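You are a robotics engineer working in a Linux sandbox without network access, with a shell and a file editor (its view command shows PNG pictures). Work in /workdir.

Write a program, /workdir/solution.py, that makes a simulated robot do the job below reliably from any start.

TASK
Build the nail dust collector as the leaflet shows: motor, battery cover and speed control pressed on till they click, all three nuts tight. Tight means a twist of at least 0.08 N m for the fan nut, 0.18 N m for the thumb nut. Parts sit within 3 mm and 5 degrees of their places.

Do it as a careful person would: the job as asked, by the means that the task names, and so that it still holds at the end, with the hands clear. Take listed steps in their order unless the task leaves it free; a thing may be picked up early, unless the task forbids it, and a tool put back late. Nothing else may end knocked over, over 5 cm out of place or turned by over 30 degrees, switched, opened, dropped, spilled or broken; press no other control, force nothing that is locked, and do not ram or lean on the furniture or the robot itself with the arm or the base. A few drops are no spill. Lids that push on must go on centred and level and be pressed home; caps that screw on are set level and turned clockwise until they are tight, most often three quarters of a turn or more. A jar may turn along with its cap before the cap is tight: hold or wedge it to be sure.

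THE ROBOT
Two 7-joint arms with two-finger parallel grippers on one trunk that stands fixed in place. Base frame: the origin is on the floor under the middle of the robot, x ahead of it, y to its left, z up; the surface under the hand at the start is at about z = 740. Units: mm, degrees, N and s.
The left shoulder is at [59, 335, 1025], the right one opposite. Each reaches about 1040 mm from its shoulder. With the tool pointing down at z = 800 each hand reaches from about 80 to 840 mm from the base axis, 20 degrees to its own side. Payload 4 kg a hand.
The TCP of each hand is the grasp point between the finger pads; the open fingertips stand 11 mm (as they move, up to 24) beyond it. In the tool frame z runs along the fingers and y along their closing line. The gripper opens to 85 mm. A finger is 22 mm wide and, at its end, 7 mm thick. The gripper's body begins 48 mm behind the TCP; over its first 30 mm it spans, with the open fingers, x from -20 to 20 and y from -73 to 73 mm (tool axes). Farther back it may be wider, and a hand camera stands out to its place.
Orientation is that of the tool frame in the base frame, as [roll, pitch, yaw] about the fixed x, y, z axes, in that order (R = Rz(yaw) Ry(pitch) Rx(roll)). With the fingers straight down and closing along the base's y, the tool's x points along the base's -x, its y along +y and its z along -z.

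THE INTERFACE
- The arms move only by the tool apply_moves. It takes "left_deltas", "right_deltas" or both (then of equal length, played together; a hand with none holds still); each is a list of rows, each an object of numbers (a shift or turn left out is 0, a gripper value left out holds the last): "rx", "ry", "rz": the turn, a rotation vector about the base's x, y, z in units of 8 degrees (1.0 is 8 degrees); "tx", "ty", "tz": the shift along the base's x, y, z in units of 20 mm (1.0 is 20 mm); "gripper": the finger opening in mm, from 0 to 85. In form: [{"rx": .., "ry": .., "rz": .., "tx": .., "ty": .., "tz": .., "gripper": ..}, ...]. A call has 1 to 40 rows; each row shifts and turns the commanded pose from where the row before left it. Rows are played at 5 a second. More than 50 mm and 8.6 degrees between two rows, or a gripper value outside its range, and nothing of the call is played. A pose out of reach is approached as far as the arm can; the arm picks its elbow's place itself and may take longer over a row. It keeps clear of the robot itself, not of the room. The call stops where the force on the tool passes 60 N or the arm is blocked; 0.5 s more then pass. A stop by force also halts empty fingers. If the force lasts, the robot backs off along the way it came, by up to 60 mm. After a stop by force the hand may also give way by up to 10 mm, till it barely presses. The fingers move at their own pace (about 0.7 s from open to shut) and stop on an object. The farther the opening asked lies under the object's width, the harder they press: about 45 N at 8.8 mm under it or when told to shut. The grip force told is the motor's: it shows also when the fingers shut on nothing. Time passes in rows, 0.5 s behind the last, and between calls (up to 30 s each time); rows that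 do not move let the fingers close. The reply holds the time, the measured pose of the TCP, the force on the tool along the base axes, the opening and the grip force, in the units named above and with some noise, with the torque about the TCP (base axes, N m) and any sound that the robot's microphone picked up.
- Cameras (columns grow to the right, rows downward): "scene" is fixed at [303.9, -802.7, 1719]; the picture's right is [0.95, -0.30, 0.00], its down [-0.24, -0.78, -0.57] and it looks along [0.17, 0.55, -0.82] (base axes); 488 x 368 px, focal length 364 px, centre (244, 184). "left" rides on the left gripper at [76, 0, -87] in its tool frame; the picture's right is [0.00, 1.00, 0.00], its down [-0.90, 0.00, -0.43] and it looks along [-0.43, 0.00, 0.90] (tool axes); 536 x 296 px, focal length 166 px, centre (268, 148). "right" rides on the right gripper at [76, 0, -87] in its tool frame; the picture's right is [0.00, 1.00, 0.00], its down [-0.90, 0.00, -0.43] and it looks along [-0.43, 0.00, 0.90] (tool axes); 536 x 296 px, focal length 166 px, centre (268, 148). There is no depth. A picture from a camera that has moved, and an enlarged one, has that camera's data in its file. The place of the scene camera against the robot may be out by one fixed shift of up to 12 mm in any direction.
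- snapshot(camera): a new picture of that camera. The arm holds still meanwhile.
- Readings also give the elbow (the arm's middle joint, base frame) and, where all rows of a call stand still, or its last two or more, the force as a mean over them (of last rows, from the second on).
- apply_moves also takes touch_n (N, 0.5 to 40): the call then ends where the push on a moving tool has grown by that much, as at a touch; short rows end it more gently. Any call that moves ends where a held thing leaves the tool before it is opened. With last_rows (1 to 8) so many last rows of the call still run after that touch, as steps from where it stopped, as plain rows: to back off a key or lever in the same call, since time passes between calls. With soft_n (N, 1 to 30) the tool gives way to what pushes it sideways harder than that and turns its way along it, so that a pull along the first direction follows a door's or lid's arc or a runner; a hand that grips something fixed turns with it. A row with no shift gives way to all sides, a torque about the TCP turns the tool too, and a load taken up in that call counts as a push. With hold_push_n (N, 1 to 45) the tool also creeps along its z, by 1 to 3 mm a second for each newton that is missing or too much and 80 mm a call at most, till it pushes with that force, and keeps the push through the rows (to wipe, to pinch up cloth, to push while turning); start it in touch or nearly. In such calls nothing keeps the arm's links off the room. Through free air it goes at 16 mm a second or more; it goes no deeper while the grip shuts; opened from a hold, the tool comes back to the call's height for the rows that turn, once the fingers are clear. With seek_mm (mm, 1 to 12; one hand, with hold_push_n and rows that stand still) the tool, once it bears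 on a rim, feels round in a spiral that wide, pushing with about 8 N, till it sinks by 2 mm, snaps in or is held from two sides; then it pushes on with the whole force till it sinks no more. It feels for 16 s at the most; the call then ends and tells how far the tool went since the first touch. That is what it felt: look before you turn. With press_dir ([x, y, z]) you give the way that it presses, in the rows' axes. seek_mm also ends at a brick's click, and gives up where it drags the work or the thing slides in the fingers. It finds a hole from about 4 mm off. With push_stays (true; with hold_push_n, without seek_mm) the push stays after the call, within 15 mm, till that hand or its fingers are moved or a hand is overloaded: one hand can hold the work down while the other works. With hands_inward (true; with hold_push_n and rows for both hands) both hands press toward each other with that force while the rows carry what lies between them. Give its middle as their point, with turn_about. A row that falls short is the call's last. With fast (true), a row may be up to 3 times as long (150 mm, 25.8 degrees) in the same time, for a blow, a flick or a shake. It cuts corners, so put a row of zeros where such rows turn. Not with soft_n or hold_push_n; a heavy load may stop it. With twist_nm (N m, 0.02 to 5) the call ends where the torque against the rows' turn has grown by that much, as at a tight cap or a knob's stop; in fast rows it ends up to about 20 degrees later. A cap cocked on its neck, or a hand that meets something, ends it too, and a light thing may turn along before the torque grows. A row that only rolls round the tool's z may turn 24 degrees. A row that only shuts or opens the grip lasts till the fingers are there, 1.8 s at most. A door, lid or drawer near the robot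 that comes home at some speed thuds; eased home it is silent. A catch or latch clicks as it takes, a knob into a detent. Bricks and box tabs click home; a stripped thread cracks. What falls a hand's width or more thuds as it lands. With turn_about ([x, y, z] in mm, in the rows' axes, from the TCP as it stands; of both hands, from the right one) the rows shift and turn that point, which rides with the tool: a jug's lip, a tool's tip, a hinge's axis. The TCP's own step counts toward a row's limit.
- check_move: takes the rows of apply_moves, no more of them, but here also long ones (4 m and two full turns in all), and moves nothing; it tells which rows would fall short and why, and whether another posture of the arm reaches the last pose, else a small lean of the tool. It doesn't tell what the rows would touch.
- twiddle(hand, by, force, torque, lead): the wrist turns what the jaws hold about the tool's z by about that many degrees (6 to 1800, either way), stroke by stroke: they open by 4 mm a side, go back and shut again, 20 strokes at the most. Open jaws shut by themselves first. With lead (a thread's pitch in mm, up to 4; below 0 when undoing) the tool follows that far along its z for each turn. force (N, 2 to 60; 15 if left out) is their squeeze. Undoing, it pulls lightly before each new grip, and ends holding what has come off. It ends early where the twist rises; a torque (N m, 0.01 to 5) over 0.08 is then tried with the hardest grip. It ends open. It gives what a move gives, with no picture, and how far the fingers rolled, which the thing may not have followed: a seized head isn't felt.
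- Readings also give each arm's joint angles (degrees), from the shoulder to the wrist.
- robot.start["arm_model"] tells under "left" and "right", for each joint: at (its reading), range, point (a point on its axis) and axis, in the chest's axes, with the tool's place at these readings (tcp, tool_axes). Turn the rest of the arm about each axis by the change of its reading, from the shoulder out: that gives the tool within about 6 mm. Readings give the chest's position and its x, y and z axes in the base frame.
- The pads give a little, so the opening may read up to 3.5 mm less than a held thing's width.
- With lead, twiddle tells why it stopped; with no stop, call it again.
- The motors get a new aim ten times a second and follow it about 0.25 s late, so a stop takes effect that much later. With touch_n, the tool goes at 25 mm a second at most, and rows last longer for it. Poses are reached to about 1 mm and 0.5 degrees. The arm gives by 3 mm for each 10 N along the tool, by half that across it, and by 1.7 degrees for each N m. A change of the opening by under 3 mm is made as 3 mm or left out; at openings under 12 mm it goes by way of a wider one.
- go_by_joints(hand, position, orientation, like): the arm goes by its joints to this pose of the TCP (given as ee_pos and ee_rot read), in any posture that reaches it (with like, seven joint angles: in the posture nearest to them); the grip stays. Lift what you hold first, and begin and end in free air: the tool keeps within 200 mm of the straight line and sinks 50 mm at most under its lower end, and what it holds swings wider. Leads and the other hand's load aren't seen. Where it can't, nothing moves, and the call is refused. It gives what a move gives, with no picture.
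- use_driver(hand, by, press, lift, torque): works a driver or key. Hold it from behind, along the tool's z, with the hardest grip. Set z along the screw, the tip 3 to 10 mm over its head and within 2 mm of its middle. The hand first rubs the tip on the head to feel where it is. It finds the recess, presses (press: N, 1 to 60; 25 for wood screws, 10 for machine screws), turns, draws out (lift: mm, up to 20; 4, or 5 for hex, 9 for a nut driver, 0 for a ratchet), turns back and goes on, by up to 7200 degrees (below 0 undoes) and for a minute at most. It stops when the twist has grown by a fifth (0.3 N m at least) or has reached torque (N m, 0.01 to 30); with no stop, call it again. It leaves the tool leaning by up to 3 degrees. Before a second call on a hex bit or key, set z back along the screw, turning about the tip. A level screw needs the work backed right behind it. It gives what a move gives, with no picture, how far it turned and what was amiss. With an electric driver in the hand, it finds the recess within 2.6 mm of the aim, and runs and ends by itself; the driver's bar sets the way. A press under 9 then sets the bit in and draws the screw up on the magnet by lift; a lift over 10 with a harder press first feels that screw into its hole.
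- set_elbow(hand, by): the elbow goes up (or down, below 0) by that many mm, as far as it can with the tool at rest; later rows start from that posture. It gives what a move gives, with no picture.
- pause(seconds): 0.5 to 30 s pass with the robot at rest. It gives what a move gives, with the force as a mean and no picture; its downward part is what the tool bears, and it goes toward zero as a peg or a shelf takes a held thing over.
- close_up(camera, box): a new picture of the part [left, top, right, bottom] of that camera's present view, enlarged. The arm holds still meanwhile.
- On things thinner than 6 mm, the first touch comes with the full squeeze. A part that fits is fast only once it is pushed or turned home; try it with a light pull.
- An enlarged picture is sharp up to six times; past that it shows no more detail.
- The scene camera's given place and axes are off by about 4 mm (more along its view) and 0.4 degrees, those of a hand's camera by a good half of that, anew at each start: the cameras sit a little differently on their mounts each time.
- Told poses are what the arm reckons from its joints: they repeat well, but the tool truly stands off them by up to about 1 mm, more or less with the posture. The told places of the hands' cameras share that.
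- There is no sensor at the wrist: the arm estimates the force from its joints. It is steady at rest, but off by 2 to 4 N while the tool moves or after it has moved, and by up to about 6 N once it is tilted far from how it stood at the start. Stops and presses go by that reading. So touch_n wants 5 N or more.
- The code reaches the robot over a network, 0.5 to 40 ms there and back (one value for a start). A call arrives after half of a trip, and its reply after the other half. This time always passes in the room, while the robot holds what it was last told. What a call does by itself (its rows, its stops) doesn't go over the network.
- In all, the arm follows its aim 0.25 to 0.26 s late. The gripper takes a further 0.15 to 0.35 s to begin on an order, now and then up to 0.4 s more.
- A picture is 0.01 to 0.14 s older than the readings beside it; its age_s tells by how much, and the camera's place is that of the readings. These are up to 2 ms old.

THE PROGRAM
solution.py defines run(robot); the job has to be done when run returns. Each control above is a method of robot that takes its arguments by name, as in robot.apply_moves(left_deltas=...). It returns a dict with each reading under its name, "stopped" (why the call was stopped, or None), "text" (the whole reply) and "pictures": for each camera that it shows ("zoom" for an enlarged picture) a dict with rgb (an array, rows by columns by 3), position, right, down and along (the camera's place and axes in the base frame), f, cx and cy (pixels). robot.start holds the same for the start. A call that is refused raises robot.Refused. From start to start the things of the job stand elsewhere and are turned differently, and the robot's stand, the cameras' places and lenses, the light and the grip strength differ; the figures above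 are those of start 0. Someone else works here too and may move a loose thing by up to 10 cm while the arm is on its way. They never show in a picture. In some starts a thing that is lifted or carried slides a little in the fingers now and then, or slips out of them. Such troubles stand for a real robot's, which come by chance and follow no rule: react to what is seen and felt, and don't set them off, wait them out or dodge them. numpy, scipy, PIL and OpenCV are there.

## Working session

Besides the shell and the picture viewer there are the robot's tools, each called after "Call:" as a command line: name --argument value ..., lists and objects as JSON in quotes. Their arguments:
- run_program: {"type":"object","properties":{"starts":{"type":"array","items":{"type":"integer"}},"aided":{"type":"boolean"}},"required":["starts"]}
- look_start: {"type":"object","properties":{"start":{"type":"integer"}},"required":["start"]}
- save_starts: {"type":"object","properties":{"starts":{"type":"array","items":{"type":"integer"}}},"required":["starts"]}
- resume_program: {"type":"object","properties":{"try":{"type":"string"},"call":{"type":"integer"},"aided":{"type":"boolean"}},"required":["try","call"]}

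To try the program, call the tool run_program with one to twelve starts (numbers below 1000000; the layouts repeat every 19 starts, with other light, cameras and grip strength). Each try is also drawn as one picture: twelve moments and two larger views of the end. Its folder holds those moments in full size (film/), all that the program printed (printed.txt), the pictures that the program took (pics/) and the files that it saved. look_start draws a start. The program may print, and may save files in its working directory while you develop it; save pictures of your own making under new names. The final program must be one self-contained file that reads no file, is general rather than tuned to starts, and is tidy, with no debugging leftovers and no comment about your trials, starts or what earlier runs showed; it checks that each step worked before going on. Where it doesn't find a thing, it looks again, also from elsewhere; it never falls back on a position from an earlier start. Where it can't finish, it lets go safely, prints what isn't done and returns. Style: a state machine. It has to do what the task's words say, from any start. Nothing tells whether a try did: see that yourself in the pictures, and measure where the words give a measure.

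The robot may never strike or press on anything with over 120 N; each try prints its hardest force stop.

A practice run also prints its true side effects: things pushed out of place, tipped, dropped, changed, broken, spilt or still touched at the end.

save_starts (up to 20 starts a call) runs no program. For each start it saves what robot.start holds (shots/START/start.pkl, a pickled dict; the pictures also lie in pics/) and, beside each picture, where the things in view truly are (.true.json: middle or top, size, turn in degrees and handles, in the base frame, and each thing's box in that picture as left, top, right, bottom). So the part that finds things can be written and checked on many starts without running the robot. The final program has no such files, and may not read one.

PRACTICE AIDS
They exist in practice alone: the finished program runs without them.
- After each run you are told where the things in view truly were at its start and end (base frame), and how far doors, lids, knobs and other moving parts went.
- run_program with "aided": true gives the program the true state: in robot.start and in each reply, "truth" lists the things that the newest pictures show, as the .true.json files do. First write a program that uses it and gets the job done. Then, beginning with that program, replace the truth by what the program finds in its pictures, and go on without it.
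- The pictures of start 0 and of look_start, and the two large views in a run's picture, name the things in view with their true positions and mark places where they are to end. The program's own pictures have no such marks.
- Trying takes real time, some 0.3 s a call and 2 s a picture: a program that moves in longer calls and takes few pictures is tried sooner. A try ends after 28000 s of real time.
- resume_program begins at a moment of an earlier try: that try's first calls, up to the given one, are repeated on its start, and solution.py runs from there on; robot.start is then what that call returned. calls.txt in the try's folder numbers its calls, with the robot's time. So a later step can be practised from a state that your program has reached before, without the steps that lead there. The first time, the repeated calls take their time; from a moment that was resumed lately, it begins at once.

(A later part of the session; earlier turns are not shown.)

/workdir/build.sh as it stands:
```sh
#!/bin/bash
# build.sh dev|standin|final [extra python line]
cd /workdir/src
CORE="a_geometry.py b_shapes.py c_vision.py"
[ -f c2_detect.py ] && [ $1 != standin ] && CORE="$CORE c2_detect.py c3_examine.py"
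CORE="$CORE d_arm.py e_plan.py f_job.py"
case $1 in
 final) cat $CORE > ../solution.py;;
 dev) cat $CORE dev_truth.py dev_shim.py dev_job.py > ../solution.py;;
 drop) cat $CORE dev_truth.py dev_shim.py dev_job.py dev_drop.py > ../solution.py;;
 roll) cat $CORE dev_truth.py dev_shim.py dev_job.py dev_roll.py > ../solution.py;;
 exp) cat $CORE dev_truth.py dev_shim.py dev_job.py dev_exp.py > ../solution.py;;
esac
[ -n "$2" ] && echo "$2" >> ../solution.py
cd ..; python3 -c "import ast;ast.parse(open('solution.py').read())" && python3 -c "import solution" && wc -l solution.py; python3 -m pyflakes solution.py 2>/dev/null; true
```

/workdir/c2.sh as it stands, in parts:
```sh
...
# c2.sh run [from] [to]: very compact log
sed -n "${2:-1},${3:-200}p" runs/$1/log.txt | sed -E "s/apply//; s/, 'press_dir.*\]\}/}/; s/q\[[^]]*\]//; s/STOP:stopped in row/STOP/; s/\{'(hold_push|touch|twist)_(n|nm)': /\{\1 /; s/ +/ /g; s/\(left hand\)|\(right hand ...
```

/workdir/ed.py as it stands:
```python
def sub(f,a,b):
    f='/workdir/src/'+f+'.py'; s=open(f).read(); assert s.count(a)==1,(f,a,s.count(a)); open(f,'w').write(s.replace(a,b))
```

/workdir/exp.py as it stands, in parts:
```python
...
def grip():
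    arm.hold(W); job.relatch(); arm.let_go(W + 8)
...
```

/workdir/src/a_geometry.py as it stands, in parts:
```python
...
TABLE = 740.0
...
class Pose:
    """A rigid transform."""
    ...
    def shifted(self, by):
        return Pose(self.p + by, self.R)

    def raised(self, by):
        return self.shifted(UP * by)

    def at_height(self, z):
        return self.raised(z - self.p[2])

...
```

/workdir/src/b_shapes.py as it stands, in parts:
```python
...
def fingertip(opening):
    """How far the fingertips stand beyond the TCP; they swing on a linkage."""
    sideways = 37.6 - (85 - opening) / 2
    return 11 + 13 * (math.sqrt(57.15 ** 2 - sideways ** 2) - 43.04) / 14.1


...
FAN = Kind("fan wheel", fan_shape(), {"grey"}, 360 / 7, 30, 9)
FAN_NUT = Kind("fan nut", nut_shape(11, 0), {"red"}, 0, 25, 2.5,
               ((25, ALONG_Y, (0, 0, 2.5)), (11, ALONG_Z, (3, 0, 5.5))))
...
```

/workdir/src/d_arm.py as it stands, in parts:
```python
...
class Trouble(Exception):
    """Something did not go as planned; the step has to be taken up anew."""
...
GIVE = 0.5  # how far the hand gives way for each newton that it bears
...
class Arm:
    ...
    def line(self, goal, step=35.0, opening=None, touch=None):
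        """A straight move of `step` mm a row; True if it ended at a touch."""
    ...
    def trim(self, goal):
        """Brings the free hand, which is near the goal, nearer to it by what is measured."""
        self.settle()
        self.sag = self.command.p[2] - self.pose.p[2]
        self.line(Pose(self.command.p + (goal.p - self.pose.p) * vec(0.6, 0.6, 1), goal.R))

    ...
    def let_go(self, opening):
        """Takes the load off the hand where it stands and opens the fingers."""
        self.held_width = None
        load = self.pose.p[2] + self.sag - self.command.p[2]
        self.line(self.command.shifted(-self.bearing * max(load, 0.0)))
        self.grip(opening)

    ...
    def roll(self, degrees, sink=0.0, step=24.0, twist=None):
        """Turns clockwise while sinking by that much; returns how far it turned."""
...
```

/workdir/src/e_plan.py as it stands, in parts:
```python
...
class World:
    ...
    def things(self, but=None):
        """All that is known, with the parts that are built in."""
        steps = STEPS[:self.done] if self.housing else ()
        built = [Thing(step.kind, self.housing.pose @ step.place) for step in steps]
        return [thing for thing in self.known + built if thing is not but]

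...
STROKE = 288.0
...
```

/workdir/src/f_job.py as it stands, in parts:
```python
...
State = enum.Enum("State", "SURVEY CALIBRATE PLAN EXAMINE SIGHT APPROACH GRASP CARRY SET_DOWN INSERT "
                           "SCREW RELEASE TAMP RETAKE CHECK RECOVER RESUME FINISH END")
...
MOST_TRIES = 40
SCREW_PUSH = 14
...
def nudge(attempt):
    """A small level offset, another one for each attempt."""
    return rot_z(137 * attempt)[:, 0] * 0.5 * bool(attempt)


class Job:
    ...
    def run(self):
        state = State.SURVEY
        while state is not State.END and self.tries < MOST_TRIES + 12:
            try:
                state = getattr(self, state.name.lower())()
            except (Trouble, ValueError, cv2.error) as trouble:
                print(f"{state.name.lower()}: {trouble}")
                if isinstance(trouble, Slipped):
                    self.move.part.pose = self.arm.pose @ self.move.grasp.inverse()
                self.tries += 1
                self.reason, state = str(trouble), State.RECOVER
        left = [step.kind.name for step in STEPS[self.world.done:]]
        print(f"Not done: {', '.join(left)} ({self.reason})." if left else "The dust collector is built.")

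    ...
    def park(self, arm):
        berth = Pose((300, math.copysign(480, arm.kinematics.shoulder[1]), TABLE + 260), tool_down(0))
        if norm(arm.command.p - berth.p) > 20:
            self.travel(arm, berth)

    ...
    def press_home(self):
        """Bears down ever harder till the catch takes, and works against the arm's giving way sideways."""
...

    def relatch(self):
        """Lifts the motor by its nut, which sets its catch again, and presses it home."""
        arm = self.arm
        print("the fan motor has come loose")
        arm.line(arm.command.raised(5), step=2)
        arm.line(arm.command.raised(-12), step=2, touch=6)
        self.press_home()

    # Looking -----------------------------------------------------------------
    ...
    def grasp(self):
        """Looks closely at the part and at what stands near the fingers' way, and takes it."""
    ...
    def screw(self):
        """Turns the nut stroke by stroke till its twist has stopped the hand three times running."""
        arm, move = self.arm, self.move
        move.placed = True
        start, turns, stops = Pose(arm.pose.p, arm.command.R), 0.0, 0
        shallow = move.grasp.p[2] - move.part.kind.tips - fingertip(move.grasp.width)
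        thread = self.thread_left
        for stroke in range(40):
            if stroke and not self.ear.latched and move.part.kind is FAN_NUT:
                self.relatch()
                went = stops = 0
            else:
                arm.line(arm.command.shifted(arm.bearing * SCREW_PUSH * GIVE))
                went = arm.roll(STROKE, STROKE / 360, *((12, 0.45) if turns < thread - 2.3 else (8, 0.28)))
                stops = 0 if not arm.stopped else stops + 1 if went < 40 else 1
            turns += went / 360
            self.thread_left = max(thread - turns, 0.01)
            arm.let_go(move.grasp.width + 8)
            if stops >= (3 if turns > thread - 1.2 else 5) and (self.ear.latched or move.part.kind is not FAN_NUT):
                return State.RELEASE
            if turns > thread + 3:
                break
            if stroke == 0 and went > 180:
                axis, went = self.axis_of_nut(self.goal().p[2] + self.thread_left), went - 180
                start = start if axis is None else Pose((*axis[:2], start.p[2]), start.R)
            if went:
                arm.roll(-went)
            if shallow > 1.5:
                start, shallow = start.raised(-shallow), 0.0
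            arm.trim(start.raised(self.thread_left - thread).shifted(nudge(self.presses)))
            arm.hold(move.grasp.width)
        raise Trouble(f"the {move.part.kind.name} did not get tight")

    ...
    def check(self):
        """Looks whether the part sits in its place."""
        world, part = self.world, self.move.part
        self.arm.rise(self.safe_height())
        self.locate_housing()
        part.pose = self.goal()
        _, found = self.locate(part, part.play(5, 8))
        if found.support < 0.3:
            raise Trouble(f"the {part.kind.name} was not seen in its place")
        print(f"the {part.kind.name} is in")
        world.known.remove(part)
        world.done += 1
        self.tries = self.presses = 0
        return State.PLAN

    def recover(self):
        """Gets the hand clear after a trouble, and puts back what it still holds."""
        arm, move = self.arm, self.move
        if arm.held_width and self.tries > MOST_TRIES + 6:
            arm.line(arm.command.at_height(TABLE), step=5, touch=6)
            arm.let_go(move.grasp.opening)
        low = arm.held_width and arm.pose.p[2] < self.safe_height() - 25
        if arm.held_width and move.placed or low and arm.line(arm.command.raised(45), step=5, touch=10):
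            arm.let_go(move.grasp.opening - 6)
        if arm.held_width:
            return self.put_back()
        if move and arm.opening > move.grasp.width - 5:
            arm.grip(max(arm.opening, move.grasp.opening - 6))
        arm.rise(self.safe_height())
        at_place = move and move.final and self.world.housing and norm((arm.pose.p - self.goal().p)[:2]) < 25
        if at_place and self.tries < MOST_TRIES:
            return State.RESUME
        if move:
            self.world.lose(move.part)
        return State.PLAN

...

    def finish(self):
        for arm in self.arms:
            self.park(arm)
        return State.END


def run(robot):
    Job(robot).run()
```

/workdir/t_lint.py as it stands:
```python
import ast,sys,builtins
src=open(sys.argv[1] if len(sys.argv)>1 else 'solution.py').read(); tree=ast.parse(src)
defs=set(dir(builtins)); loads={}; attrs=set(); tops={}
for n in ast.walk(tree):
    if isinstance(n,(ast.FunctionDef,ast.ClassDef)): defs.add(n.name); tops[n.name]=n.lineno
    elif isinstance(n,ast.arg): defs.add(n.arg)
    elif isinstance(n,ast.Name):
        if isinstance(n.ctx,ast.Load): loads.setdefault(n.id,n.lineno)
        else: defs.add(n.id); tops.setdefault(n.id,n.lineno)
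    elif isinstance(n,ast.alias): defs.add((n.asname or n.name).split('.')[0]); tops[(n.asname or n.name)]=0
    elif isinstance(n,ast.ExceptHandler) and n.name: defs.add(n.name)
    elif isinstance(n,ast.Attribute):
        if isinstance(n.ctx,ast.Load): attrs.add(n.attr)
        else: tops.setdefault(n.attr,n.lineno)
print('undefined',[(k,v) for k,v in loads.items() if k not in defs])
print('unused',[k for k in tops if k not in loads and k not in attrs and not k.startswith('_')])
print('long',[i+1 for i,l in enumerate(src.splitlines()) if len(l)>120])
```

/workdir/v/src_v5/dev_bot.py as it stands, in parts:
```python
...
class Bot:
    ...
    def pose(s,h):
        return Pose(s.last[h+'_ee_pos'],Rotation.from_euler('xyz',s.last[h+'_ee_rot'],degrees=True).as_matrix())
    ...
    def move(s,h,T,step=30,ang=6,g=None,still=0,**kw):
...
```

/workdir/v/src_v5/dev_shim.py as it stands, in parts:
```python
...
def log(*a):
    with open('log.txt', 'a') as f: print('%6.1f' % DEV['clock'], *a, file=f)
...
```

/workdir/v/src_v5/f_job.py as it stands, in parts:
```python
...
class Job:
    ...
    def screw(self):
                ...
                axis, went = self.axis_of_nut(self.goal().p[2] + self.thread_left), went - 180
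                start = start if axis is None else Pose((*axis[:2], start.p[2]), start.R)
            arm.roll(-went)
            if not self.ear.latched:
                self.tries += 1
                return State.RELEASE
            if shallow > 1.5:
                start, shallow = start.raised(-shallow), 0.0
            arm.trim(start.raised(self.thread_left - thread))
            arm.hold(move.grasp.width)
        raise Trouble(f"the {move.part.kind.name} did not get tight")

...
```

```bash
cd /workdir && grep -E "RES|Error|heard: snap|hold_push.*STOP" runs/046_start52/log.txt | sed -E "s/apply//; s/, 'press_dir.*\]\}/}/; s/q\[[^]]*\]//; s/ +/ /g; s/0\.0 /0 /g; s/^ ?[0-9.]+ #/#/" | cut -c1-150
```

```text
#246 l 7r d(-0.1 -0.2 0 rz0) {'hold_push_n': 33} -> [639.3 34. 794.6] yaw 116.9 ln 0.5 F [ 0.8 -0.2 34. ] Mz -0.01 w 34.0/6 heard: snap 
 460.8 RES 35 True calls 237 252
#273 l 7r d(-0.1 0.5 0 rz0) {'hold_push_n': 33} -> [640.2 33.5 794.4] yaw 100.1 ln 0.4 F [-1.4 -0.9 34.8] Mz 0.06 w 34.4/6 heard: snap 
 493.9 RES 35 True calls 264 279
 507.3 RES still latched
 521.0 RES still latched
#324 l 7r d(0.4 0.7 0 rz0) {'hold_push_n': 33} -> [640.6 33.6 794.3] yaw 48.8 ln 0.1 F [-0.9 -2.5 33.6] Mz -0.02 w 34.4/5 heard: snap 
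 557.0 RES 35 True calls 315 330
 569.6 RES still latched
#363 l 7r d(0.2 -0.6 0 rz-0) {'hold_push_n': 33} -> [640.3 34.2 794.7] yaw 14.9 ln 0.3 F [-3.8 2.9 36. ] Mz 0.01 w 34.0/7 heard: snap 
#364 l 7r d(-0.6 2.2 0 rz0) {'hold_push_n': 3} -> [640.3 34.2 794.9] yaw 15.0 ln 0.1 F [-0.1 0.1 -0.1] Mz -0.04 w 35.5/0 STOP:stopped in row 7 (left h
 604.5 RES 35 True calls 354 369
#389 l 7r d(0.2 0.2 0 rz0) {'hold_push_n': 26} -> [639.4 33.7 794.7] yaw -2.1 ln 0.4 F [-1.8 -1.8 27.2] Mz 0.00 w 34.0/5 heard: snap 
#390 l 7r d(-0.3 -0.6 0 rz-0) {'hold_push_n': 3} -> [639.5 33.7 794.7] yaw -2.1 ln 0.1 F [-0.1 -0.5 0.6] Mz -0.01 w 36.0/0 STOP:stopped in row 6 (left
 636.4 RES 35 True calls 381 395
#416 l 7r d(0.6 -0.2 0 rz-0) {'hold_push_n': 33} -> [639.7 33.8 794.5] yaw -19.1 ln 0.2 F [-3. -0.5 35.4] Mz 0.12 w 34.8/9 heard: snap 
#417 l 7r d(-1.1 0.8 0 rz0) {'hold_push_n': 3} -> [640. 34.3 795.2] yaw -19.1 ln 0.1 F [ 0. -1.1 0.5] Mz 0.07 w 33.1/0 STOP:stopped in row 6 (left han
 670.3 RES 35 True calls 407 422
#442 l 7r d(0.8 -0.4 0 rz-0) {'hold_push_n': 26} -> [640. 33.7 794.4] yaw -36.2 ln 0.2 F [-2.3 0.7 29.8] Mz 0.07 w 34.0/5 heard: snap 
#443 l 7r d(-1.9 0.4 0 rz0) {'hold_push_n': 3} -> [639.6 33.8 794.7] yaw -36.2 ln 0.1 F [-0.9 -0.4 -0.3] Mz -0.02 w 36.4/0 STOP:stopped in row 7 (left
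 702.8 RES 35 True calls 434 448
#469 l 7r d(1.3 -0.5 0 rz0) {'hold_push_n': 33} -> [639.9 34.5 794.7] yaw -53.4 ln 0.5 F [-3.5 0.8 34.7] Mz 0.06 w 34.4/6 heard: snap 
 736.5 RES 35 True calls 460 475
#496 l 7r d(0.4 -0.7 0 rz0) {'hold_push_n': 33} -> [639.5 33.7 794.6] yaw -70.1 ln 0.3 F [-1.6 1. 35.9] Mz 0.09 w 34.8/7 heard: snap 
 769.8 RES 35 True calls 487 502
```

```bash
cd /workdir && sed -n '300,404p' src/b_shapes.py | sed -n '1,56p;68,90p'
```

```text
        return (self.width, ALONG_Y, (0, 0, self.tips + 6)), *self.more_holds

    @property
    def round(self):
        return self.turn < 180

    @property
    def attitudes(self):
        """The ways in which it is likely to rest on the table."""
        return (np.eye(3), rot_y(90)) if self in (MOTOR, BATTERY) else (np.eye(3),)

    @property
    def shoulder(self):
        """The opening of the fingers and the height at which their tips can press on it."""
        return {MOTOR: (14, 18), FAN: (14, 17)}.get(self, (0, self.shape.cloud[:, 2].max()))

    @property
    def spins(self):
        """The turns about its axis in which it may be gripped or put in."""
        return range(0, 360, 15 if self.round else 180)

    @property
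    def flip(self):
        """The half turn that stands it on its head."""
        return Pose(2 * self.shape.middle, rot_y(180))

    def moves_to_stand(self, R):
        """How many moves stand it up from that attitude, each a quarter turn about a level closing line."""
        lines = [axes[:, 1] for _, axes, _ in self.holds if axes is not ALONG_Z]
        if abs(R[2, 2]) > 0.7:
            return 0 if R[2, 2] > 0 else 2
        return 1 if self.round or any(abs(R[2] @ line) < 0.6 for line in lines) else 2


class Thing(Body):
    """A thing of some kind at a pose. One that may have fallen is in doubt till it has been examined."""

    def __init__(self, kind, pose):
        super().__init__(kind.shape, pose)
        self.kind = kind
        self.fallen = self.in_doubt = False

    def play(self, shift, turn):
        """Its freedom in level axes while it rests on a level surface."""
        return shift, shift, 0, 0, 0, turn if self.kind.turn or abs(self.pose.R[2, 2]) < 0.95 else 0


ALONG_X, ALONG_Y, ALONG_Z = rot_z(90), np.eye(3), rot_y(90) @ rot_z(90)

HOUSING = Kind("housing", housing_shape(), {"grey"}, 360)
RACK = Kind("battery rack", rack_shape(), {"wood", "gold"})
LEAFLET = Kind("leaflet", leaflet_shape(), {"grey", "pink", "teal", "blue", "red", "gold"}, 50)
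MOTOR = Kind("fan motor", motor_shape(), {"grey", "gold"}, 0, 36, 8,
             ((36, ALONG_Y, (0, 0, 5)), (18, ALONG_Z, (12, 0, 9)), (5.6, ALONG_Y, (0, 0, 32))))
FAN = Kind("fan wheel", fan_shape(), {"grey"}, 360 / 7, 30, 9)
FAN_NUT = Kind("fan nut", nut_shape(11, 0), {"red"}, 0, 25, 2.5,
                 ((25, ALONG_Y, (0, 0, 5)), (11.6, ALONG_Z, (3, 0, 5.8))))
PAD = Kind("wrist pad", pad_shape(), {"pink"}, 180, 43, 19,
           ((43, ALONG_Y, (0, 0, 12)), (43, ALONG_Y, (54, 0, 10)), (30, ALONG_Z, (0, 10, 15))))


@dataclass(eq=False)
class Step:
    """One part's place in the housing.

    Above that place its foot meets what guides it at `entry` and comes to
    `rest`. There it is let go, pressed till it clicks or screwed down. A part
    that `sinks` is let go above its place, where the fingers cannot follow it.
    """
    kind: Kind
    place: Pose
    entry: float
    rest: float = 0.0
    clicks: bool = False
    screws: bool = False
    sinks: bool = False


STEPS = (
```

```bash
cd /workdir && grep -h -o "heard:.*" runs/0[2-4]*/log.txt | sed 's/REACH//; s/ *$//' | sort | uniq -c | sort -rn | head -20; python3 - <<'EOF'
import glob,re
# consecutive equal words (snap snap / pop pop) inside the fan nut step would show a missed sound
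for f in sorted(glob.glob('/workdir/runs/0[34]*/log.txt')):
    last=None; step=0
    for l in open(f):
        m=re.search(r'== \w+ @\d+ (\d+)',l)
        if m: step=int(m.group(1))
        if 'heard:' in l and step<=2 and '#' in l:
            for w in re.findall(r'snap|pop', l.split('heard:')[1]):
                if w==last: print(f.split('/')[-2], l[:14].strip(), w, 'twice')
                last=w
EOF
```

```text
    218 heard: snap
    124 heard: pop
     87 heard: thud
      1 heard: thud, thud, thud, thud
      1 heard: thud, thud, thud
      1 heard: thud, thud
```

```bash
cd /workdir && cp -r src v/src_v6 && python3 - <<'EOF'
from ed import sub
sub('b_shapes', "FAN: (14, 17)}", "FAN: (37, 7.3)}")
sub('f_job', '''    def relatch(self):
        """Lifts the motor by its nut, which sets its catch again, and presses it home."""
        arm = self.arm
        print("the fan motor has come loose")
        arm.line(arm.command.raised(5), step=2)
        arm.line(arm.command.raised(-12), step=2, touch=6)
        self.press_home()
''', '''    def relatch(self, over_nut):
        """Presses the motor home again from beside its nut, through the roots of the fan's blades."""
        arm, (opening, height) = self.arm, FAN.shoulder
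        print("the fan motor has come loose")
        fan = next(thing for thing in self.world.things() if thing.kind is FAN)
        down = fan.pose.p[2] + height + fingertip(opening)
        arm.grip(opening)
        arm.trim(Pose(over_nut, arm.command.R))
        arm.line(arm.command.at_height(down - 6), step=2.5, touch=6)
        if arm.pose.p[2] > down + 5:
            raise Trouble("the fingers did not get past the fan's hub")
        self.press_home()
        arm.line(arm.command.at_height(over_nut[2]), step=4)
''')
sub('f_job', '''            if stroke and not self.ear.latched and move.part.kind is FAN_NUT:
                self.relatch()
                went = stops = 0
            else:
                arm.line(arm.command.shifted(arm.bearing * SCREW_PUSH * GIVE))
                went = arm.roll(STROKE, STROKE / 360, *((12, 0.45) if turns < thread - 2.3 else (8, 0.28)))
                stops = 0 if not arm.stopped else stops + 1 if went < 40 else 1
            turns += went / 360
            self.thread_left = max(thread - turns, 0.01)
            arm.let_go(move.grasp.width + 8)
            if stops >= (3 if turns > thread - 1.2 else 5) and (self.ear.latched or move.part.kind is not FAN_NUT):
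                return State.RELEASE
''', '''            arm.line(arm.command.shifted(arm.bearing * SCREW_PUSH * GIVE))
            went = arm.roll(STROKE, STROKE / 360, *((12, 0.45) if turns < thread - 2.3 else (8, 0.28)))
            stops = 0 if not arm.stopped else stops * (went < 40) + self.stud_holds()
            turns += went / 360
            self.thread_left = max(thread - turns, 0.01)
            arm.let_go(move.grasp.width + 8)
            if not self.stud_holds():
                self.relatch(start.raised(self.thread_left - thread).p)
            if stops >= (3 if turns > thread - 1.2 else 5) and self.stud_holds():
                return State.RELEASE
''')
sub('f_job', "arm.trim(start.raised(self.thread_left - thread).shifted(nudge(self.presses)))", "arm.trim(start.raised(self.thread_left - thread))")
sub('f_job', '''    def relatch(self, over_nut):''', '''    def stud_holds(self):
        """Whether what the present nut goes on is fast; the motor can be levered out of its catch."""
        return self.ear.latched or self.move.part.kind is not FAN_NUT

    def relatch(self, over_nut):''')
sub('f_job', '''                self.reason, state = str(trouble), State.RECOVER
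''', '''                self.reason = str(trouble)
                state = State.RECOVER if self.tries < MOST_TRIES + 8 else State.FINISH
''')
sub('f_job', '''        if arm.held_width and self.tries > MOST_TRIES + 6:
            arm.line(arm.command.at_height(TABLE), step=5, touch=6)
            arm.let_go(move.grasp.opening)
''', '')
sub('f_job', '''    def finish(self):
        for arm in self.arms:
            self.park(arm)
        return State.END
''', '''    def finish(self):
        """Sets down what the hand may still hold, and takes both hands out of the way."""
        if self.arm.held_width:
            with contextlib.suppress(Trouble):
                self.arm.line(self.arm.command.at_height(TABLE), step=5, touch=6)
            self.arm.let_go(self.move.grasp.opening)
        for arm in self.arms:
            with contextlib.suppress(Trouble):
                self.park(arm)
        return State.END
''')
sub('f_job', '''        self.tries = self.presses = 0
''', '''        self.tries, self.presses, self.reason = 0, 0, "too many tries"
''')
EOF
./build.sh final && python3 t_lint.py | tail -5; sed -n '/def screw/,/did not get tight/p' src/f_job.py
```

```text
2245 solution.py
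undefined []
unused ['survey', 'examine', 'approach', 'carry', 'set_down', 'insert', 'screw', 'release', 'tamp', 'retake', 'check', 'recover', 'resume', 'finish']
long []
    def screw(self):
        """Turns the nut stroke by stroke till its twist has stopped the hand three times running."""
        arm, move = self.arm, self.move
        move.placed = True
        start, turns, stops = Pose(arm.pose.p, arm.command.R), 0.0, 0
        shallow = move.grasp.p[2] - move.part.kind.tips - fingertip(move.grasp.width)
        thread = self.thread_left
        for stroke in range(40):
            arm.line(arm.command.shifted(arm.bearing * SCREW_PUSH * GIVE))
            went = arm.roll(STROKE, STROKE / 360, *((12, 0.45) if turns < thread - 2.3 else (8, 0.28)))
            stops = 0 if not arm.stopped else stops * (went < 40) + self.stud_holds()
            turns += went / 360
            self.thread_left = max(thread - turns, 0.01)
            arm.let_go(move.grasp.width + 8)
            if not self.stud_holds():
                self.relatch(start.raised(self.thread_left - thread).p)
            if stops >= (3 if turns > thread - 1.2 else 5) and self.stud_holds():
                return State.RELEASE
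            if turns > thread + 3:
                break
            if stroke == 0 and went > 180:
                axis, went = self.axis_of_nut(self.goal().p[2] + self.thread_left), went - 180
                start = start if axis is None else Pose((*axis[:2], start.p[2]), start.R)
            if went:
                arm.roll(-went)
            if shallow > 1.5:
                start, shallow = start.raised(-shallow), 0.0
            arm.trim(start.raised(self.thread_left - thread))
            arm.hold(move.grasp.width)
        raise Trouble(f"the {move.part.kind.name} did not get tight")
```

```bash
cd /workdir && cat src/dev_drop.py; ./build.sh drop "DEV.update(p=0.45, drop_steps=range(6,14), limit=5000)"
```

```text
# ---- dev: deliberate drops in the real job ----
import random
_rng = random.Random(int((os.getcwd().split('start') + ['0'])[1] or 0) + 1000)
_carry = Job.carry
_dropped = set()
def _dropping_carry(self):
    move, arm, world = self.move, self.arm, self.world
    flat = move.part.kind in (FAN, GRILLE)
    if world.done in _dropped or world.done not in DEV.get('drop_steps', range(14)): return _carry(self)
    _dropped.add(world.done)
    if _rng.random() > DEV.get('p', 0.55) * (0.4 if flat else 1): return _carry(self)
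    height = self.safe_height(arm.command); arm.rise(height)
    a = arm.command; u = _rng.uniform(0, 0.3)
    goal = Pose(a.p + (self.goal().p - a.p) * vec(u, u, 0), a.R)
    lean = 0 if flat else _rng.choice([0, 40, 60, 75, 75])
    for lean in (lean, lean * .6, 0):
        tilted = Pose(goal.p + UP * 10, goal.R @ rot_y(lean))
        if room_for(arm, tilted, 85, world.things(but=move.part)) > 10: break
    try: arm.line(tilted, step=25)
    except Refusal: pass
    log('DROP', move.part.kind.name, 'lean', lean, 'at', arm.pose.p)
    arm.held_width = None; arm.grip(move.grasp.width + 8)
    raise Slipped('dropped on purpose')
Job.carry = _dropping_carry
2449 solution.py
```

Call:
run_program --starts '[56,57,58,59,60,61,62,63]' --aided true

```text
start 56: the program ran to its end; ended at 899 s after 563 calls; force stops 0; side effects: dc hood on the floor; picture: runs/047_start56/film.png
truly, at the start (base frame, mm): fan wheel middle [486.0, 381.0, 748.0], turned 66.0 degrees; battery middle [719.0, -310.0, 772.0], turned -16.0 degrees; battery middle [773.0, -125.0, 772.0], turned -159.0 degrees; battery middle [485.0, -404.0, 772.0], turned -86.0 degrees; pleated filter middle [482.0, -141.0, 752.0], turned -91.0 degrees; pleated filter middle [541.0, -251.0, 752.0], turned -72.0 degrees; top grille middle [691.0, 313.0, 748.0], turned 67.0 degrees; wrist pad middle [566.0, -354.0, 755.0], turned -2.0 degrees; fan motor middle [417.0, 59.0, 758.0], turned 52.0 degrees; fan nut middle [536.0, 206.0, 746.0], turned -158.0 degrees; battery cover middle [422.0, -310.0, 756.0], turned 162.0 degrees; speed control middle [480.0, 6.0, 748.0], turned -135.0 degrees; thumb nut middle [445.0, 276.0, 746.0], turned -108.0 degrees; thumb nut middle [419.0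, 206.0, 746.0], turned -81.0 degrees; collector housing middle [615.0, 49.0, 788.0], turned -90.0 degrees; battery rack middle [705.0, -160.0, 751.0], turned -90.0 degrees
truly, at the end (base frame, mm): fan wheel middle [639.0, 85.0, 772.0], turned 31.0 degrees; battery middle [687.0, -40.0, 777.0], turned 14.0 degrees; battery middle [639.0, -40.0, 777.0], turned -157.0 degrees; battery middle [663.0, -39.0, 777.0], turned -71.0 degrees; pleated filter middle [482.0, -141.0, 753.0], turned -91.0 degrees; pleated filter middle [541.0, -251.0, 753.0], turned -72.0 degrees; top grille middle [691.0, 313.0, 748.0], turned 67.0 degrees; wrist pad middle [566.0, -354.0, 755.0], turned -2.0 degrees; fan motor middle [640.0, 84.0, 768.0], turned -173.0 degrees; fan nut middle [640.0, 84.0, 787.0], turned 49.0 degrees; battery cover middle [417.0, -170.0, 16.0], turned 66.0 degrees; speed control middle [480.0, 6.0, 748.0], turned -135.0 degrees; thumb nut middle [445.0, 276.0, 746.0], turned -108.0 degrees; thumb nut middle [419.0, 206.0, 746.0], turned -81.0 degrees
the fan motor is in
the fan wheel is in
the fan nut is in
the battery is in
the battery is in
the battery is in
carry: dropped on purpose
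survey: the battery cover was not found
survey: the battery cover was not found
Not done: battery cover, speed control, filter, filter, grille, thumb nut, thumb nut, wrist pad (the battery cover was not found).

start 57: the program ran to its end; ended at 1748 s after 1080 calls; force stops 0; side effects: none; picture: runs/047_start57/film.png
truly, at the start (base frame, mm): fan wheel middle [488.0, 206.0, 748.0], turned -99.0 degrees; battery middle [667.0, -493.0, 772.0], turned -144.0 degrees; battery middle [727.0, -327.0, 772.0], turned 129.0 degrees; battery middle [706.0, -245.0, 772.0], turned -23.0 degrees; pleated filter middle [440.0, -329.0, 752.0], turned -86.0 degrees; pleated filter middle [546.0, -444.0, 752.0], turned -82.0 degrees; top grille middle [686.0, 168.0, 748.0], turned -127.0 degrees; wrist pad middle [447.0, -537.0, 755.0], turned -171.0 degrees; fan motor middle [722.0, -36.0, 758.0], turned -83.0 degrees; fan nut middle [401.0, 95.0, 746.0], turned 82.0 degrees; battery cover middle [661.0, -658.0, 756.0], turned 134.0 degrees; speed control middle [369.0, -189.0, 748.0], turned -146.0 degrees; thumb nut middle [510.0, 10.0, 746.0], turned 77.0 degrees; thumb nut middle [432.0, -92.0, 746.0], turned 42.0 degrees; collector housing middle [565.0, -151.0, 788.0], turned -90.0 degrees; battery rack middle [655.0, -360.0, 751.0], turned -90.0 degrees
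truly, at the end (base frame, mm): fan wheel middle [585.0, -112.0, 772.0], turned -117.0 degrees; battery middle [637.0, -234.0, 777.0], turned -111.0 degrees; battery middle [613.0, -235.0, 777.0], turned 130.0 degrees; battery middle [589.0, -235.0, 777.0], turned -21.0 degrees; pleated filter middle [586.0, -145.0, 809.0], turned 92.0 degrees; pleated filter middle [584.0, -77.0, 809.0], turned 92.0 degrees; top grille middle [585.0, -112.0, 831.0], turned 92.0 degrees; wrist pad middle [484.0, -115.0, 807.0], turned -89.0 degrees; fan motor middle [585.0, -111.0, 768.0], turned 95.0 degrees; fan nut middle [585.0, -111.0, 787.0], turned -148.0 degrees; battery cover middle [613.0, -235.0, 799.0], turned 92.0 degrees; speed control middle [542.0, -237.0, 790.0], turned -173.0 degrees; thumb nut middle [588.0, -189.0, 832.0], turned 72.0 degrees; thumb nut middle [583.0, -33.0, 832.0], turned 102.0 degrees
the fan motor is in
insert: the fan wheel did not go in
the fan wheel has slid in the fingers
grasp: the fan wheel was not where it had been seen
the fan wheel is in
the fan nut is in
the battery is in
the battery is in
the battery is in
the battery cover is in
the speed control is in
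carry: the part slipped out of the fingers
the filter is in
carry: dropped on purpose
the filter is in
the grille has slid in the fingers
the grille is in
carry: dropped on purpose
the thumb nut is in
the thumb nut is in
the wrist pad is in
The dust collector is built.

start 58: the program ran to its end; ended at 1544 s after 969 calls; force stops 0; side effects: none; picture: runs/047_start58/film.png
truly, at the start (base frame, mm): fan wheel middle [425.0, 405.0, 748.0], turned -82.0 degrees; battery middle [719.0, 70.0, 772.0], turned -153.0 degrees; battery middle [711.0, -77.0, 772.0], turned -80.0 degrees; battery middle [792.0, -299.0, 772.0], turned -118.0 degrees; pleated filter middle [503.0, -155.0, 752.0], turned -76.0 degrees; pleated filter middle [438.0, -274.0, 752.0], turned -109.0 degrees; top grille middle [651.0, 314.0, 748.0], turned -175.0 degrees; wrist pad middle [561.0, -433.0, 755.0], turned 177.0 degrees; fan motor middle [550.0, 464.0, 758.0], turned 37.0 degrees; fan nut middle [423.0, 43.0, 746.0], turned 26.0 degrees; battery cover middle [723.0, -283.0, 756.0], turned -31.0 degrees; speed control middle [441.0, 244.0, 748.0], turned 53.0 degrees; thumb nut middle [435.0, 301.0, 746.0], turned 27.0 degrees; thumb nut middle [373.0, -89.0, 746.0], turned -9.0 degrees; collector housing middle [565.0, 49.0, 788.0], turned -90.0 degrees; battery rack middle [655.0, -160.0, 751.0], turned -90.0 degrees
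truly, at the end (base frame, mm): fan wheel middle [587.0, 84.0, 772.0], turned -123.0 degrees; battery middle [638.0, -39.0, 777.0], turned -166.0 degrees; battery middle [613.0, -40.0, 777.0], turned -95.0 degrees; battery middle [589.0, -40.0, 777.0], turned -118.0 degrees; pleated filter middle [585.0, 118.0, 808.0], turned -88.0 degrees; pleated filter middle [587.0, 49.0, 809.0], turned -89.0 degrees; top grille middle [586.0, 84.0, 831.0], turned 91.0 degrees; wrist pad middle [485.0, 81.0, 807.0], turned -89.0 degrees; fan motor middle [586.0, 84.0, 768.0], turned -96.0 degrees; fan nut middle [586.0, 84.0, 787.0], turned 138.0 degrees; battery cover middle [613.0, -40.0, 799.0], turned -88.0 degrees; speed control middle [542.0, -41.0, 790.0], turned -5.0 degrees; thumb nut middle [588.0, 6.0, 832.0], turned 178.0 degrees; thumb nut middle [585.0, 162.0, 832.0], turned 141.0 degrees
the fan motor is in
the fan wheel is in
the fan nut is in
the battery is in
the battery is in
the battery is in
carry: dropped on purpose
the battery cover is in
the speed control is in
the filter is in
carry: dropped on purpose
the filter is in
the grille is in
the thumb nut is in
carry: dropped on purpose
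the thumb nut is in
the wrist pad is in
The dust collector is built.

start 59: the program ran to its end; ended at 3201 s after 1739 calls; force stops 0; side effects: none; picture: runs/047_start59/film.png
truly, at the start (base frame, mm): fan wheel middle [317.0, 454.0, 748.0], turned 98.0 degrees; battery middle [618.0, 143.0, 772.0], turned 164.0 degrees; battery middle [490.0, -115.0, 772.0], turned -91.0 degrees; battery middle [614.0, -171.0, 772.0], turned 54.0 degrees; pleated filter middle [368.0, -154.0, 752.0], turned -103.0 degrees; pleated filter middle [325.0, -284.0, 752.0], turned -110.0 degrees; top grille middle [585.0, 348.0, 748.0], turned 89.0 degrees; wrist pad middle [550.0, -374.0, 755.0], turned 118.0 degrees; fan motor middle [454.0, 439.0, 758.0], turned 15.0 degrees; fan nut middle [410.0, 208.0, 746.0], turned -77.0 degrees; battery cover middle [430.0, -384.0, 756.0], turned -89.0 degrees; speed control middle [263.0, -38.0, 748.0], turned 142.0 degrees; thumb nut middle [288.0, 124.0, 746.0], turned -83.0 degrees; thumb nut middle [304.0, 37.0, 746.0], turned -141.0 degrees; collector housing middle [465.0, 49.0, 788.0], turned -90.0 degrees; battery rack middle [555.0, -160.0, 751.0], turned -90.0 degrees
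truly, at the end (base frame, mm): fan wheel middle [491.0, 84.0, 773.0], turned -19.0 degrees; battery middle [514.0, -41.0, 777.0], turned 180.0 degrees; battery middle [490.0, -41.0, 777.0], turned 126.0 degrees; battery middle [537.0, -42.0, 777.0], turned 68.0 degrees; pleated filter middle [491.0, 48.0, 808.0], turned -90.0 degrees; pleated filter middle [490.0, 117.0, 809.0], turned -90.0 degrees; top grille middle [491.0, 83.0, 831.0], turned -90.0 degrees; wrist pad middle [399.0, 299.0, 755.0], turned 90.0 degrees; fan motor middle [490.0, 83.0, 768.0], turned -22.0 degrees; fan nut middle [490.0, 83.0, 787.0], turned 124.0 degrees; battery cover middle [514.0, -41.0, 799.0], turned 90.0 degrees; speed control middle [443.0, -41.0, 790.0], turned -156.0 degrees; thumb nut middle [490.0, 5.0, 832.0], turned 36.0 degrees; thumb nut middle [491.0, 161.0, 832.0], turned -20.0 degrees
carry: the part slipped out of the fingers
the fan motor is in
the fan wheel is in
the fan nut is in
grasp: the part slipped out of the fingers
the battery is in
the battery is in
the battery is in
carry: dropped on purpose
the battery cover is in
the speed control is in
carry: dropped on purpose
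the filter is in
carry: dropped on purpose
the filter is in
the grille is in
carry: dropped on purpose
the thumb nut is in
carry: dropped on purpose
the thumb nut is in
approach: a pose was out of reach
approach: a pose was out of reach
approach: a pose was out of reach
approach: a pose was out of reach
approach: a pose was out of reach
approach: a pose was out of reach
approach: a pose was out of reach
approach: a pose was out of reach
approach: a pose was out of reach
approach: a pose was out of reach
Not done: wrist pad (a pose was out of reach).

start 60: the program ran to its end; ended at 1754 s after 1112 calls; force stops 0; side effects: dc dial on the floor; picture: runs/047_start60/film.png
truly, at the start (base frame, mm): fan wheel middle [376.0, 383.0, 748.0], turned -32.0 degrees; battery middle [379.0, -35.0, 772.0], turned 166.0 degrees; battery middle [679.0, 99.0, 772.0], turned -27.0 degrees; battery middle [637.0, -139.0, 772.0], turned -168.0 degrees; pleated filter middle [366.0, -208.0, 752.0], turned 84.0 degrees; pleated filter middle [445.0, -334.0, 752.0], turned -97.0 degrees; top grille middle [588.0, 277.0, 748.0], turned -70.0 degrees; wrist pad middle [575.0, -515.0, 755.0], turned 17.0 degrees; fan motor middle [325.0, -54.0, 758.0], turned -31.0 degrees; fan nut middle [323.0, -121.0, 746.0], turned 65.0 degrees; battery cover middle [625.0, -391.0, 756.0], turned -46.0 degrees; speed control middle [367.0, 28.0, 748.0], turned -46.0 degrees; thumb nut middle [273.0, -116.0, 746.0], turned -99.0 degrees; thumb nut middle [399.0, 157.0, 746.0], turned 69.0 degrees; collector housing middle [515.0, -1.0, 788.0], turned -90.0 degrees; battery rack middle [628.0, -209.0, 751.0], turned -88.0 degrees
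truly, at the end (base frame, mm): fan wheel middle [540.0, 35.0, 772.0], turned -74.0 degrees; battery middle [588.0, -89.0, 777.0], turned 168.0 degrees; battery middle [540.0, -89.0, 777.0], turned -11.0 degrees; battery middle [565.0, -90.0, 777.0], turned -150.0 degrees; pleated filter middle [366.0, -208.0, 752.0], turned 84.0 degrees; pleated filter middle [445.0, -334.0, 752.0], turned -97.0 degrees; top grille middle [588.0, 277.0, 748.0], turned -70.0 degrees; wrist pad middle [575.0, -515.0, 755.0], turned 17.0 degrees; fan motor middle [539.0, 34.0, 768.0], turned -146.0 degrees; fan nut middle [539.0, 34.0, 787.0], turned -131.0 degrees; battery cover middle [564.0, -90.0, 799.0], turned -91.0 degrees; speed control middle [654.0, -748.0, 8.0], turned -90.0 degrees; thumb nut middle [273.0, -116.0, 746.0], turned -99.0 degrees; thumb nut middle [399.0, 157.0, 746.0], turned 69.0 degrees
the fan motor is in
the fan wheel is in
the fan motor has come loose
the fan nut is in
the battery is in
the battery is in
the battery is in
carry: dropped on purpose
the battery cover is in
carry: dropped on purpose
examine: what seemed to be the speed control could not be made out
examine: what seemed to be the speed control could not be made out
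examine: what seemed to be the speed control could not be made out
examine: what seemed to be the speed control could not be made out
examine: what seemed to be the speed control could not be made out
examine: what seemed to be the speed control could not be made out
examine: what seemed to be the speed control could not be made out
examine: what seemed to be the speed control could not be made out
examine: what seemed to be the speed control could not be made out
examine: what seemed to be the speed control could not be made out
examine: what seemed to be the speed control could not be made out
examine: what seemed to be the speed control could not be made out
examine: what seemed to be the speed control could not be made out
Not done: speed control, filter, filter, grille, thumb nut, thumb nut, wrist pad (what seemed to be the speed control could not be made out).

start 61: the program ran to its end; ended at 1503 s after 851 calls; force stops 0; side effects: none; picture: runs/047_start61/film.png
truly, at the start (base frame, mm): fan wheel middle [457.0, 165.0, 748.0], turned 153.0 degrees; battery middle [680.0, -474.0, 772.0], turned 121.0 degrees; battery middle [479.0, -270.0, 772.0], turned -107.0 degrees; battery middle [741.0, -112.0, 772.0], turned -154.0 degrees; pleated filter middle [596.0, -451.0, 752.0], turned 172.0 degrees; pleated filter middle [460.0, -484.0, 752.0], turned 179.0 degrees; top grille middle [664.0, 182.0, 748.0], turned 4.0 degrees; wrist pad middle [602.0, -623.0, 755.0], turned 66.0 degrees; fan motor middle [771.0, -52.0, 758.0], turned -109.0 degrees; fan nut middle [468.0, -70.0, 746.0], turned 109.0 degrees; battery cover middle [764.0, -503.0, 756.0], turned 89.0 degrees; speed control middle [424.0, -273.0, 748.0], turned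 -47.0 degrees; thumb nut middle [631.0, -345.0, 746.0], turned -101.0 degrees; thumb nut middle [418.0, -82.0, 746.0], turned -175.0 degrees; collector housing middle [615.0, -151.0, 788.0], turned -90.0 degrees; battery rack middle [705.0, -360.0, 751.0], turned -90.0 degrees
truly, at the end (base frame, mm): fan wheel middle [639.0, -117.0, 772.0], turned 138.0 degrees; battery middle [688.0, -239.0, 777.0], turned 151.0 degrees; battery middle [664.0, -239.0, 777.0], turned -121.0 degrees; pleated filter middle [596.0, -451.0, 752.0], turned 172.0 degrees; pleated filter middle [460.0, -484.0, 752.0], turned 179.0 degrees; top grille middle [664.0, 182.0, 748.0], turned 4.0 degrees; wrist pad middle [602.0, -623.0, 755.0], turned 66.0 degrees; fan motor middle [639.0, -116.0, 768.0], turned 74.0 degrees; fan nut middle [639.0, -116.0, 787.0], turned -87.0 degrees; battery cover middle [664.0, -240.0, 799.0], turned 90.0 degrees; speed control middle [546.0, -246.0, 752.0], turned -24.0 degrees; thumb nut middle [631.0, -345.0, 746.0], turned -101.0 degrees; thumb nut middle [418.0, -82.0, 746.0], turned -175.0 degrees
the fan motor is in
the fan wheel is in
the fan nut is in
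the battery is in
the battery is in
the battery is in
the battery cover is in
carry: dropped on purpose
plan: there was no room to take the speed control
plan: there was no room to take the speed control
plan: there was no room to take the speed control
plan: there was no room to take the speed control
plan: there was no room to take the speed control
plan: there was no room to take the speed control
plan: there was no room to take the speed control
plan: there was no room to take the speed control
plan: there was no room to take the speed control
Not done: speed control, filter, filter, grille, thumb nut, thumb nut, wrist pad (there was no room to take the speed control).

start 62: the program ran to its end; ended at 2143 s after 1243 calls; force stops 0; side effects: none; picture: runs/047_start62/film.png
truly, at the start (base frame, mm): fan wheel middle [502.0, 266.0, 748.0], turned -104.0 degrees; battery middle [899.0, -394.0, 772.0], turned 5.0 degrees; battery middle [422.0, -340.0, 772.0], turned -178.0 degrees; battery middle [754.0, -142.0, 772.0], turned 30.0 degrees; pleated filter middle [536.0, -355.0, 752.0], turned -98.0 degrees; pleated filter middle [555.0, -461.0, 752.0], turned -88.0 degrees; top grille middle [688.0, 143.0, 748.0], turned -111.0 degrees; wrist pad middle [563.0, -541.0, 755.0], turned 2.0 degrees; fan motor middle [768.0, -81.0, 758.0], turned 59.0 degrees; fan nut middle [478.0, -122.0, 746.0], turned 3.0 degrees; battery cover middle [608.0, -625.0, 756.0], turned 88.0 degrees; speed control middle [465.0, -188.0, 748.0], turned -24.0 degrees; thumb nut middle [430.0, 40.0, 746.0], turned -64.0 degrees; thumb nut middle [427.0, -401.0, 746.0], turned -140.0 degrees; collector housing middle [615.0, -151.0, 788.0], turned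 -90.0 degrees; battery rack middle [705.0, -360.0, 751.0], turned -90.0 degrees
truly, at the end (base frame, mm): fan wheel middle [638.0, -118.0, 772.0], turned -116.0 degrees; battery middle [638.0, -241.0, 777.0], turned -9.0 degrees; battery middle [686.0, -242.0, 777.0], turned -162.0 degrees; battery middle [662.0, -241.0, 777.0], turned 16.0 degrees; pleated filter middle [637.0, -152.0, 809.0], turned -90.0 degrees; pleated filter middle [637.0, -83.0, 809.0], turned 90.0 degrees; top grille middle [637.0, -118.0, 831.0], turned -89.0 degrees; wrist pad middle [537.0, -118.0, 807.0], turned -90.0 degrees; fan nut middle [638.0, -118.0, 787.0], turned 165.0 degrees; battery cover middle [662.0, -241.0, 799.0], turned 91.0 degrees; speed control middle [591.0, -242.0, 790.0], turned -37.0 degrees; thumb nut middle [637.0, -40.0, 832.0], turned 42.0 degrees; thumb nut middle [638.0, -196.0, 832.0], turned 161.0 degrees
plan: there was no room to take the fan motor
the fan motor is in
the fan wheel is in
the fan motor has come loose
the fan nut is in
the battery is in
the battery is in
the battery is in
carry: dropped on purpose
the battery cover is in
the speed control is in
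carry: dropped on purpose
the filter is in
carry: dropped on purpose
the filter is in
the grille is in
the thumb nut is in
carry: dropped on purpose
the thumb nut is in
carry: dropped on purpose
the wrist pad is in
The dust collector is built.

start 63: the program ran to its end; ended at 1039 s after 628 calls; force stops 0; side effects: dc hood on the floor; picture: runs/047_start63/film.png
truly, at the start (base frame, mm): fan wheel middle [387.0, 280.0, 748.0], turned -136.0 degrees; battery middle [615.0, -491.0, 772.0], turned 0.0 degrees; battery middle [432.0, -164.0, 772.0], turned 101.0 degrees; battery middle [694.0, -124.0, 772.0], turned -7.0 degrees; pleated filter middle [538.0, -293.0, 752.0], turned -86.0 degrees; pleated filter middle [360.0, -333.0, 752.0], turned 176.0 degrees; top grille middle [604.0, 158.0, 748.0], turned -163.0 degrees; wrist pad middle [428.0, -498.0, 755.0], turned 38.0 degrees; fan motor middle [435.0, 108.0, 758.0], turned -139.0 degrees; fan nut middle [360.0, 27.0, 746.0], turned -4.0 degrees; battery cover middle [739.0, -561.0, 756.0], turned -136.0 degrees; speed control middle [367.0, 149.0, 748.0], turned 50.0 degrees; thumb nut middle [391.0, -102.0, 746.0], turned -158.0 degrees; thumb nut middle [433.0, -352.0, 746.0], turned -40.0 degrees; collector housing middle [565.0, -101.0, 788.0], turned -90.0 degrees; battery rack middle [655.0, -310.0, 751.0], turned -90.0 degrees
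truly, at the end (base frame, mm): fan wheel middle [590.0, -67.0, 772.0], turned -159.0 degrees; battery middle [614.0, -189.0, 777.0], turned 73.0 degrees; battery middle [590.0, -190.0, 777.0], turned -8.0 degrees; pleated filter middle [538.0, -293.0, 752.0], turned -86.0 degrees; pleated filter middle [360.0, -333.0, 752.0], turned 176.0 degrees; top grille middle [604.0, 158.0, 748.0], turned -163.0 degrees; wrist pad middle [428.0, -498.0, 755.0], turned 38.0 degrees; fan motor middle [590.0, -66.0, 768.0], turned 7.0 degrees; fan nut middle [590.0, -66.0, 787.0], turned 149.0 degrees; battery cover middle [820.0, -193.0, 17.0], turned 41.0 degrees; speed control middle [367.0, 149.0, 748.0], turned 50.0 degrees; thumb nut middle [391.0, -102.0, 746.0], turned -158.0 degrees; thumb nut middle [433.0, -352.0, 746.0], turned -40.0 degrees; dust collector leaflet middle [862.0, -114.0, 873.0], turned -96.0 degrees
the fan motor is in
the fan wheel is in
the fan nut is in
the battery is in
the battery is in
the battery is in
carry: dropped on purpose
carry: the part slipped out of the fingers
carry: the part slipped out of the fingers
survey: the battery cover was not found
survey: the battery cover was not found
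Not done: battery cover, speed control, filter, filter, grille, thumb nut, thumb nut, wrist pad (the battery cover was not found).
```

```bash
cd /workdir; tail -n 400 runs/047_start59/log.txt | grep -n -E "== PLAN.* 13 " | head -3; grep -E "MOVE.*pad|TROUBLE|REFUSED" runs/047_start59/log.txt | tail -32 | head -12 | cut -c1-200; grep -m1 -B12 "TROUBLE.*out of reach" runs/047_start59/log.txt | sed -E "s/apply//; s/ +/ /g" | cut -c1-220
```

```text
38:2603.4 == PLAN @1449 13 wrist pad
55:2620.9 == PLAN @1459 13 wrist pad
63:2632.7 == PLAN @1467 13 wrist pad
 185.0 !! TROUBLE Slipped the part slipped out of the fingers
 535.6 !! TROUBLE Slipped the part slipped out of the fingers
1165.0   MOVE right wrist pad to [398.4 298.5 740. ] from [ 562.3 -374.6  740. ] lean 8 > 8 w 43 tilt 0 > 0 cpu 7.4
2610.8   MOVE right wrist pad final from [398.5 298.5 740. ] lean 0 > 0 w 43 tilt 0 > 0 cpu 0.0
2617.6 !! TROUBLE Trouble a pose was out of reach
2669.8   MOVE right wrist pad final from [398.6 298.6 740. ] lean 0 > 0 w 43 tilt 0 > 0 cpu 0.0
2676.3 !! TROUBLE Trouble a pose was out of reach
2728.5   MOVE right wrist pad final from [398.6 298.6 740. ] lean 0 > 0 w 43 tilt 0 > 0 cpu 0.0
2734.8 !! TROUBLE Trouble a pose was out of reach
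2787.5   MOVE right wrist pad final from [398.5 298.6 740. ] lean 0 > 0 w 43 tilt 0 > 0 cpu 0.1
2794.1 !! TROUBLE Trouble a pose was out of reach
2846.7   MOVE right wrist pad final from [398.5 298.7 740. ] lean 0 > 0 w 43 tilt 0 > 0 cpu 0.1
2603.4 #1447 l 3r d(0.0 0.0 0.0 rz0) -> [489.5 5.4 897. ] yaw 103.7 ln 0.3 F [-1.4 0.8 -1.5] Mz -0.12 w 33.3/0 
2603.4 FIT housing v265 sup 0.84 seen 0.12 d [0.35, 0.12, 0.0] [0.0, 0.0, 0.0] at [490.3 82.2 740. ] yaw -0.2 | truth-fit [-0.1, 0.7, -0.2] tilt 0 yaw -90.0 z [740.0, 837.0]
2603.4 FIT thumb nut v266 sup 0.82 seen 0.61 d [-0.09, 0.18, 0.0] [0.0, 0.0, -0.0] at [489.8 4.3 826. ] yaw -28.1 | truth-fit [0.2, 0.7, 0.2] tilt 0 yaw 36.0 z [826.0, 838.0]
2603.4 == PLAN @1449 13 wrist pad
2610.8 #1450 l go_by -> [ 300.3 479.6 1000. ] yaw -0.2 ln 0.1 F [-1.9 -2. -1.9] Mz -0.08 w 33.3/0 q[-18 0 14 116 0 64 32] 
2610.8 MOVE right wrist pad final from [398.5 298.5 740. ] lean 0 > 0 w 43 tilt 0 > 0 cpu 0.0
2610.8 == SIGHT @1450 13 wrist pad
2614.0 #1451 r go_by -> [ 343.6 -199.3 948.2] yaw 44.9 ln 0.4 F [-0.5 -0.2 -0.1] Mz 0.15 w 33.3/0 q[ 23 8 -2 118 1 54 19] 
2616.4 #1452 r go_by -> [388.5 82.7 896.5] yaw 89.7 ln 0.2 F [ 0.3 -0.2 -0.6] Mz 0.01 w 33.3/0 q[50 37 -2 82 2 61 37] 
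2617.6 #1453 r 3r d(0.0 0.0 0.0 rz0) -> [388.7 82.3 896.7] yaw 89.7 ln 0.2 F [ 0.4 -0.4 -0.6] Mz 0.00 w 33.3/0 
2617.6 FIT housing v267 sup 0.80 seen 0.19 d [-0.21, 0.06, 0.0] [0.0, 0.0, -0.1] at [490.1 82.2 740. ] yaw -0.3 | truth-fit [0.1, 0.6, -0.2] tilt 0 yaw -90.0 z [740.0, 837.0]
2617.6 == APPROACH @1454 13 wrist pad
2617.6 !! TROUBLE Trouble a pose was out of reach
```

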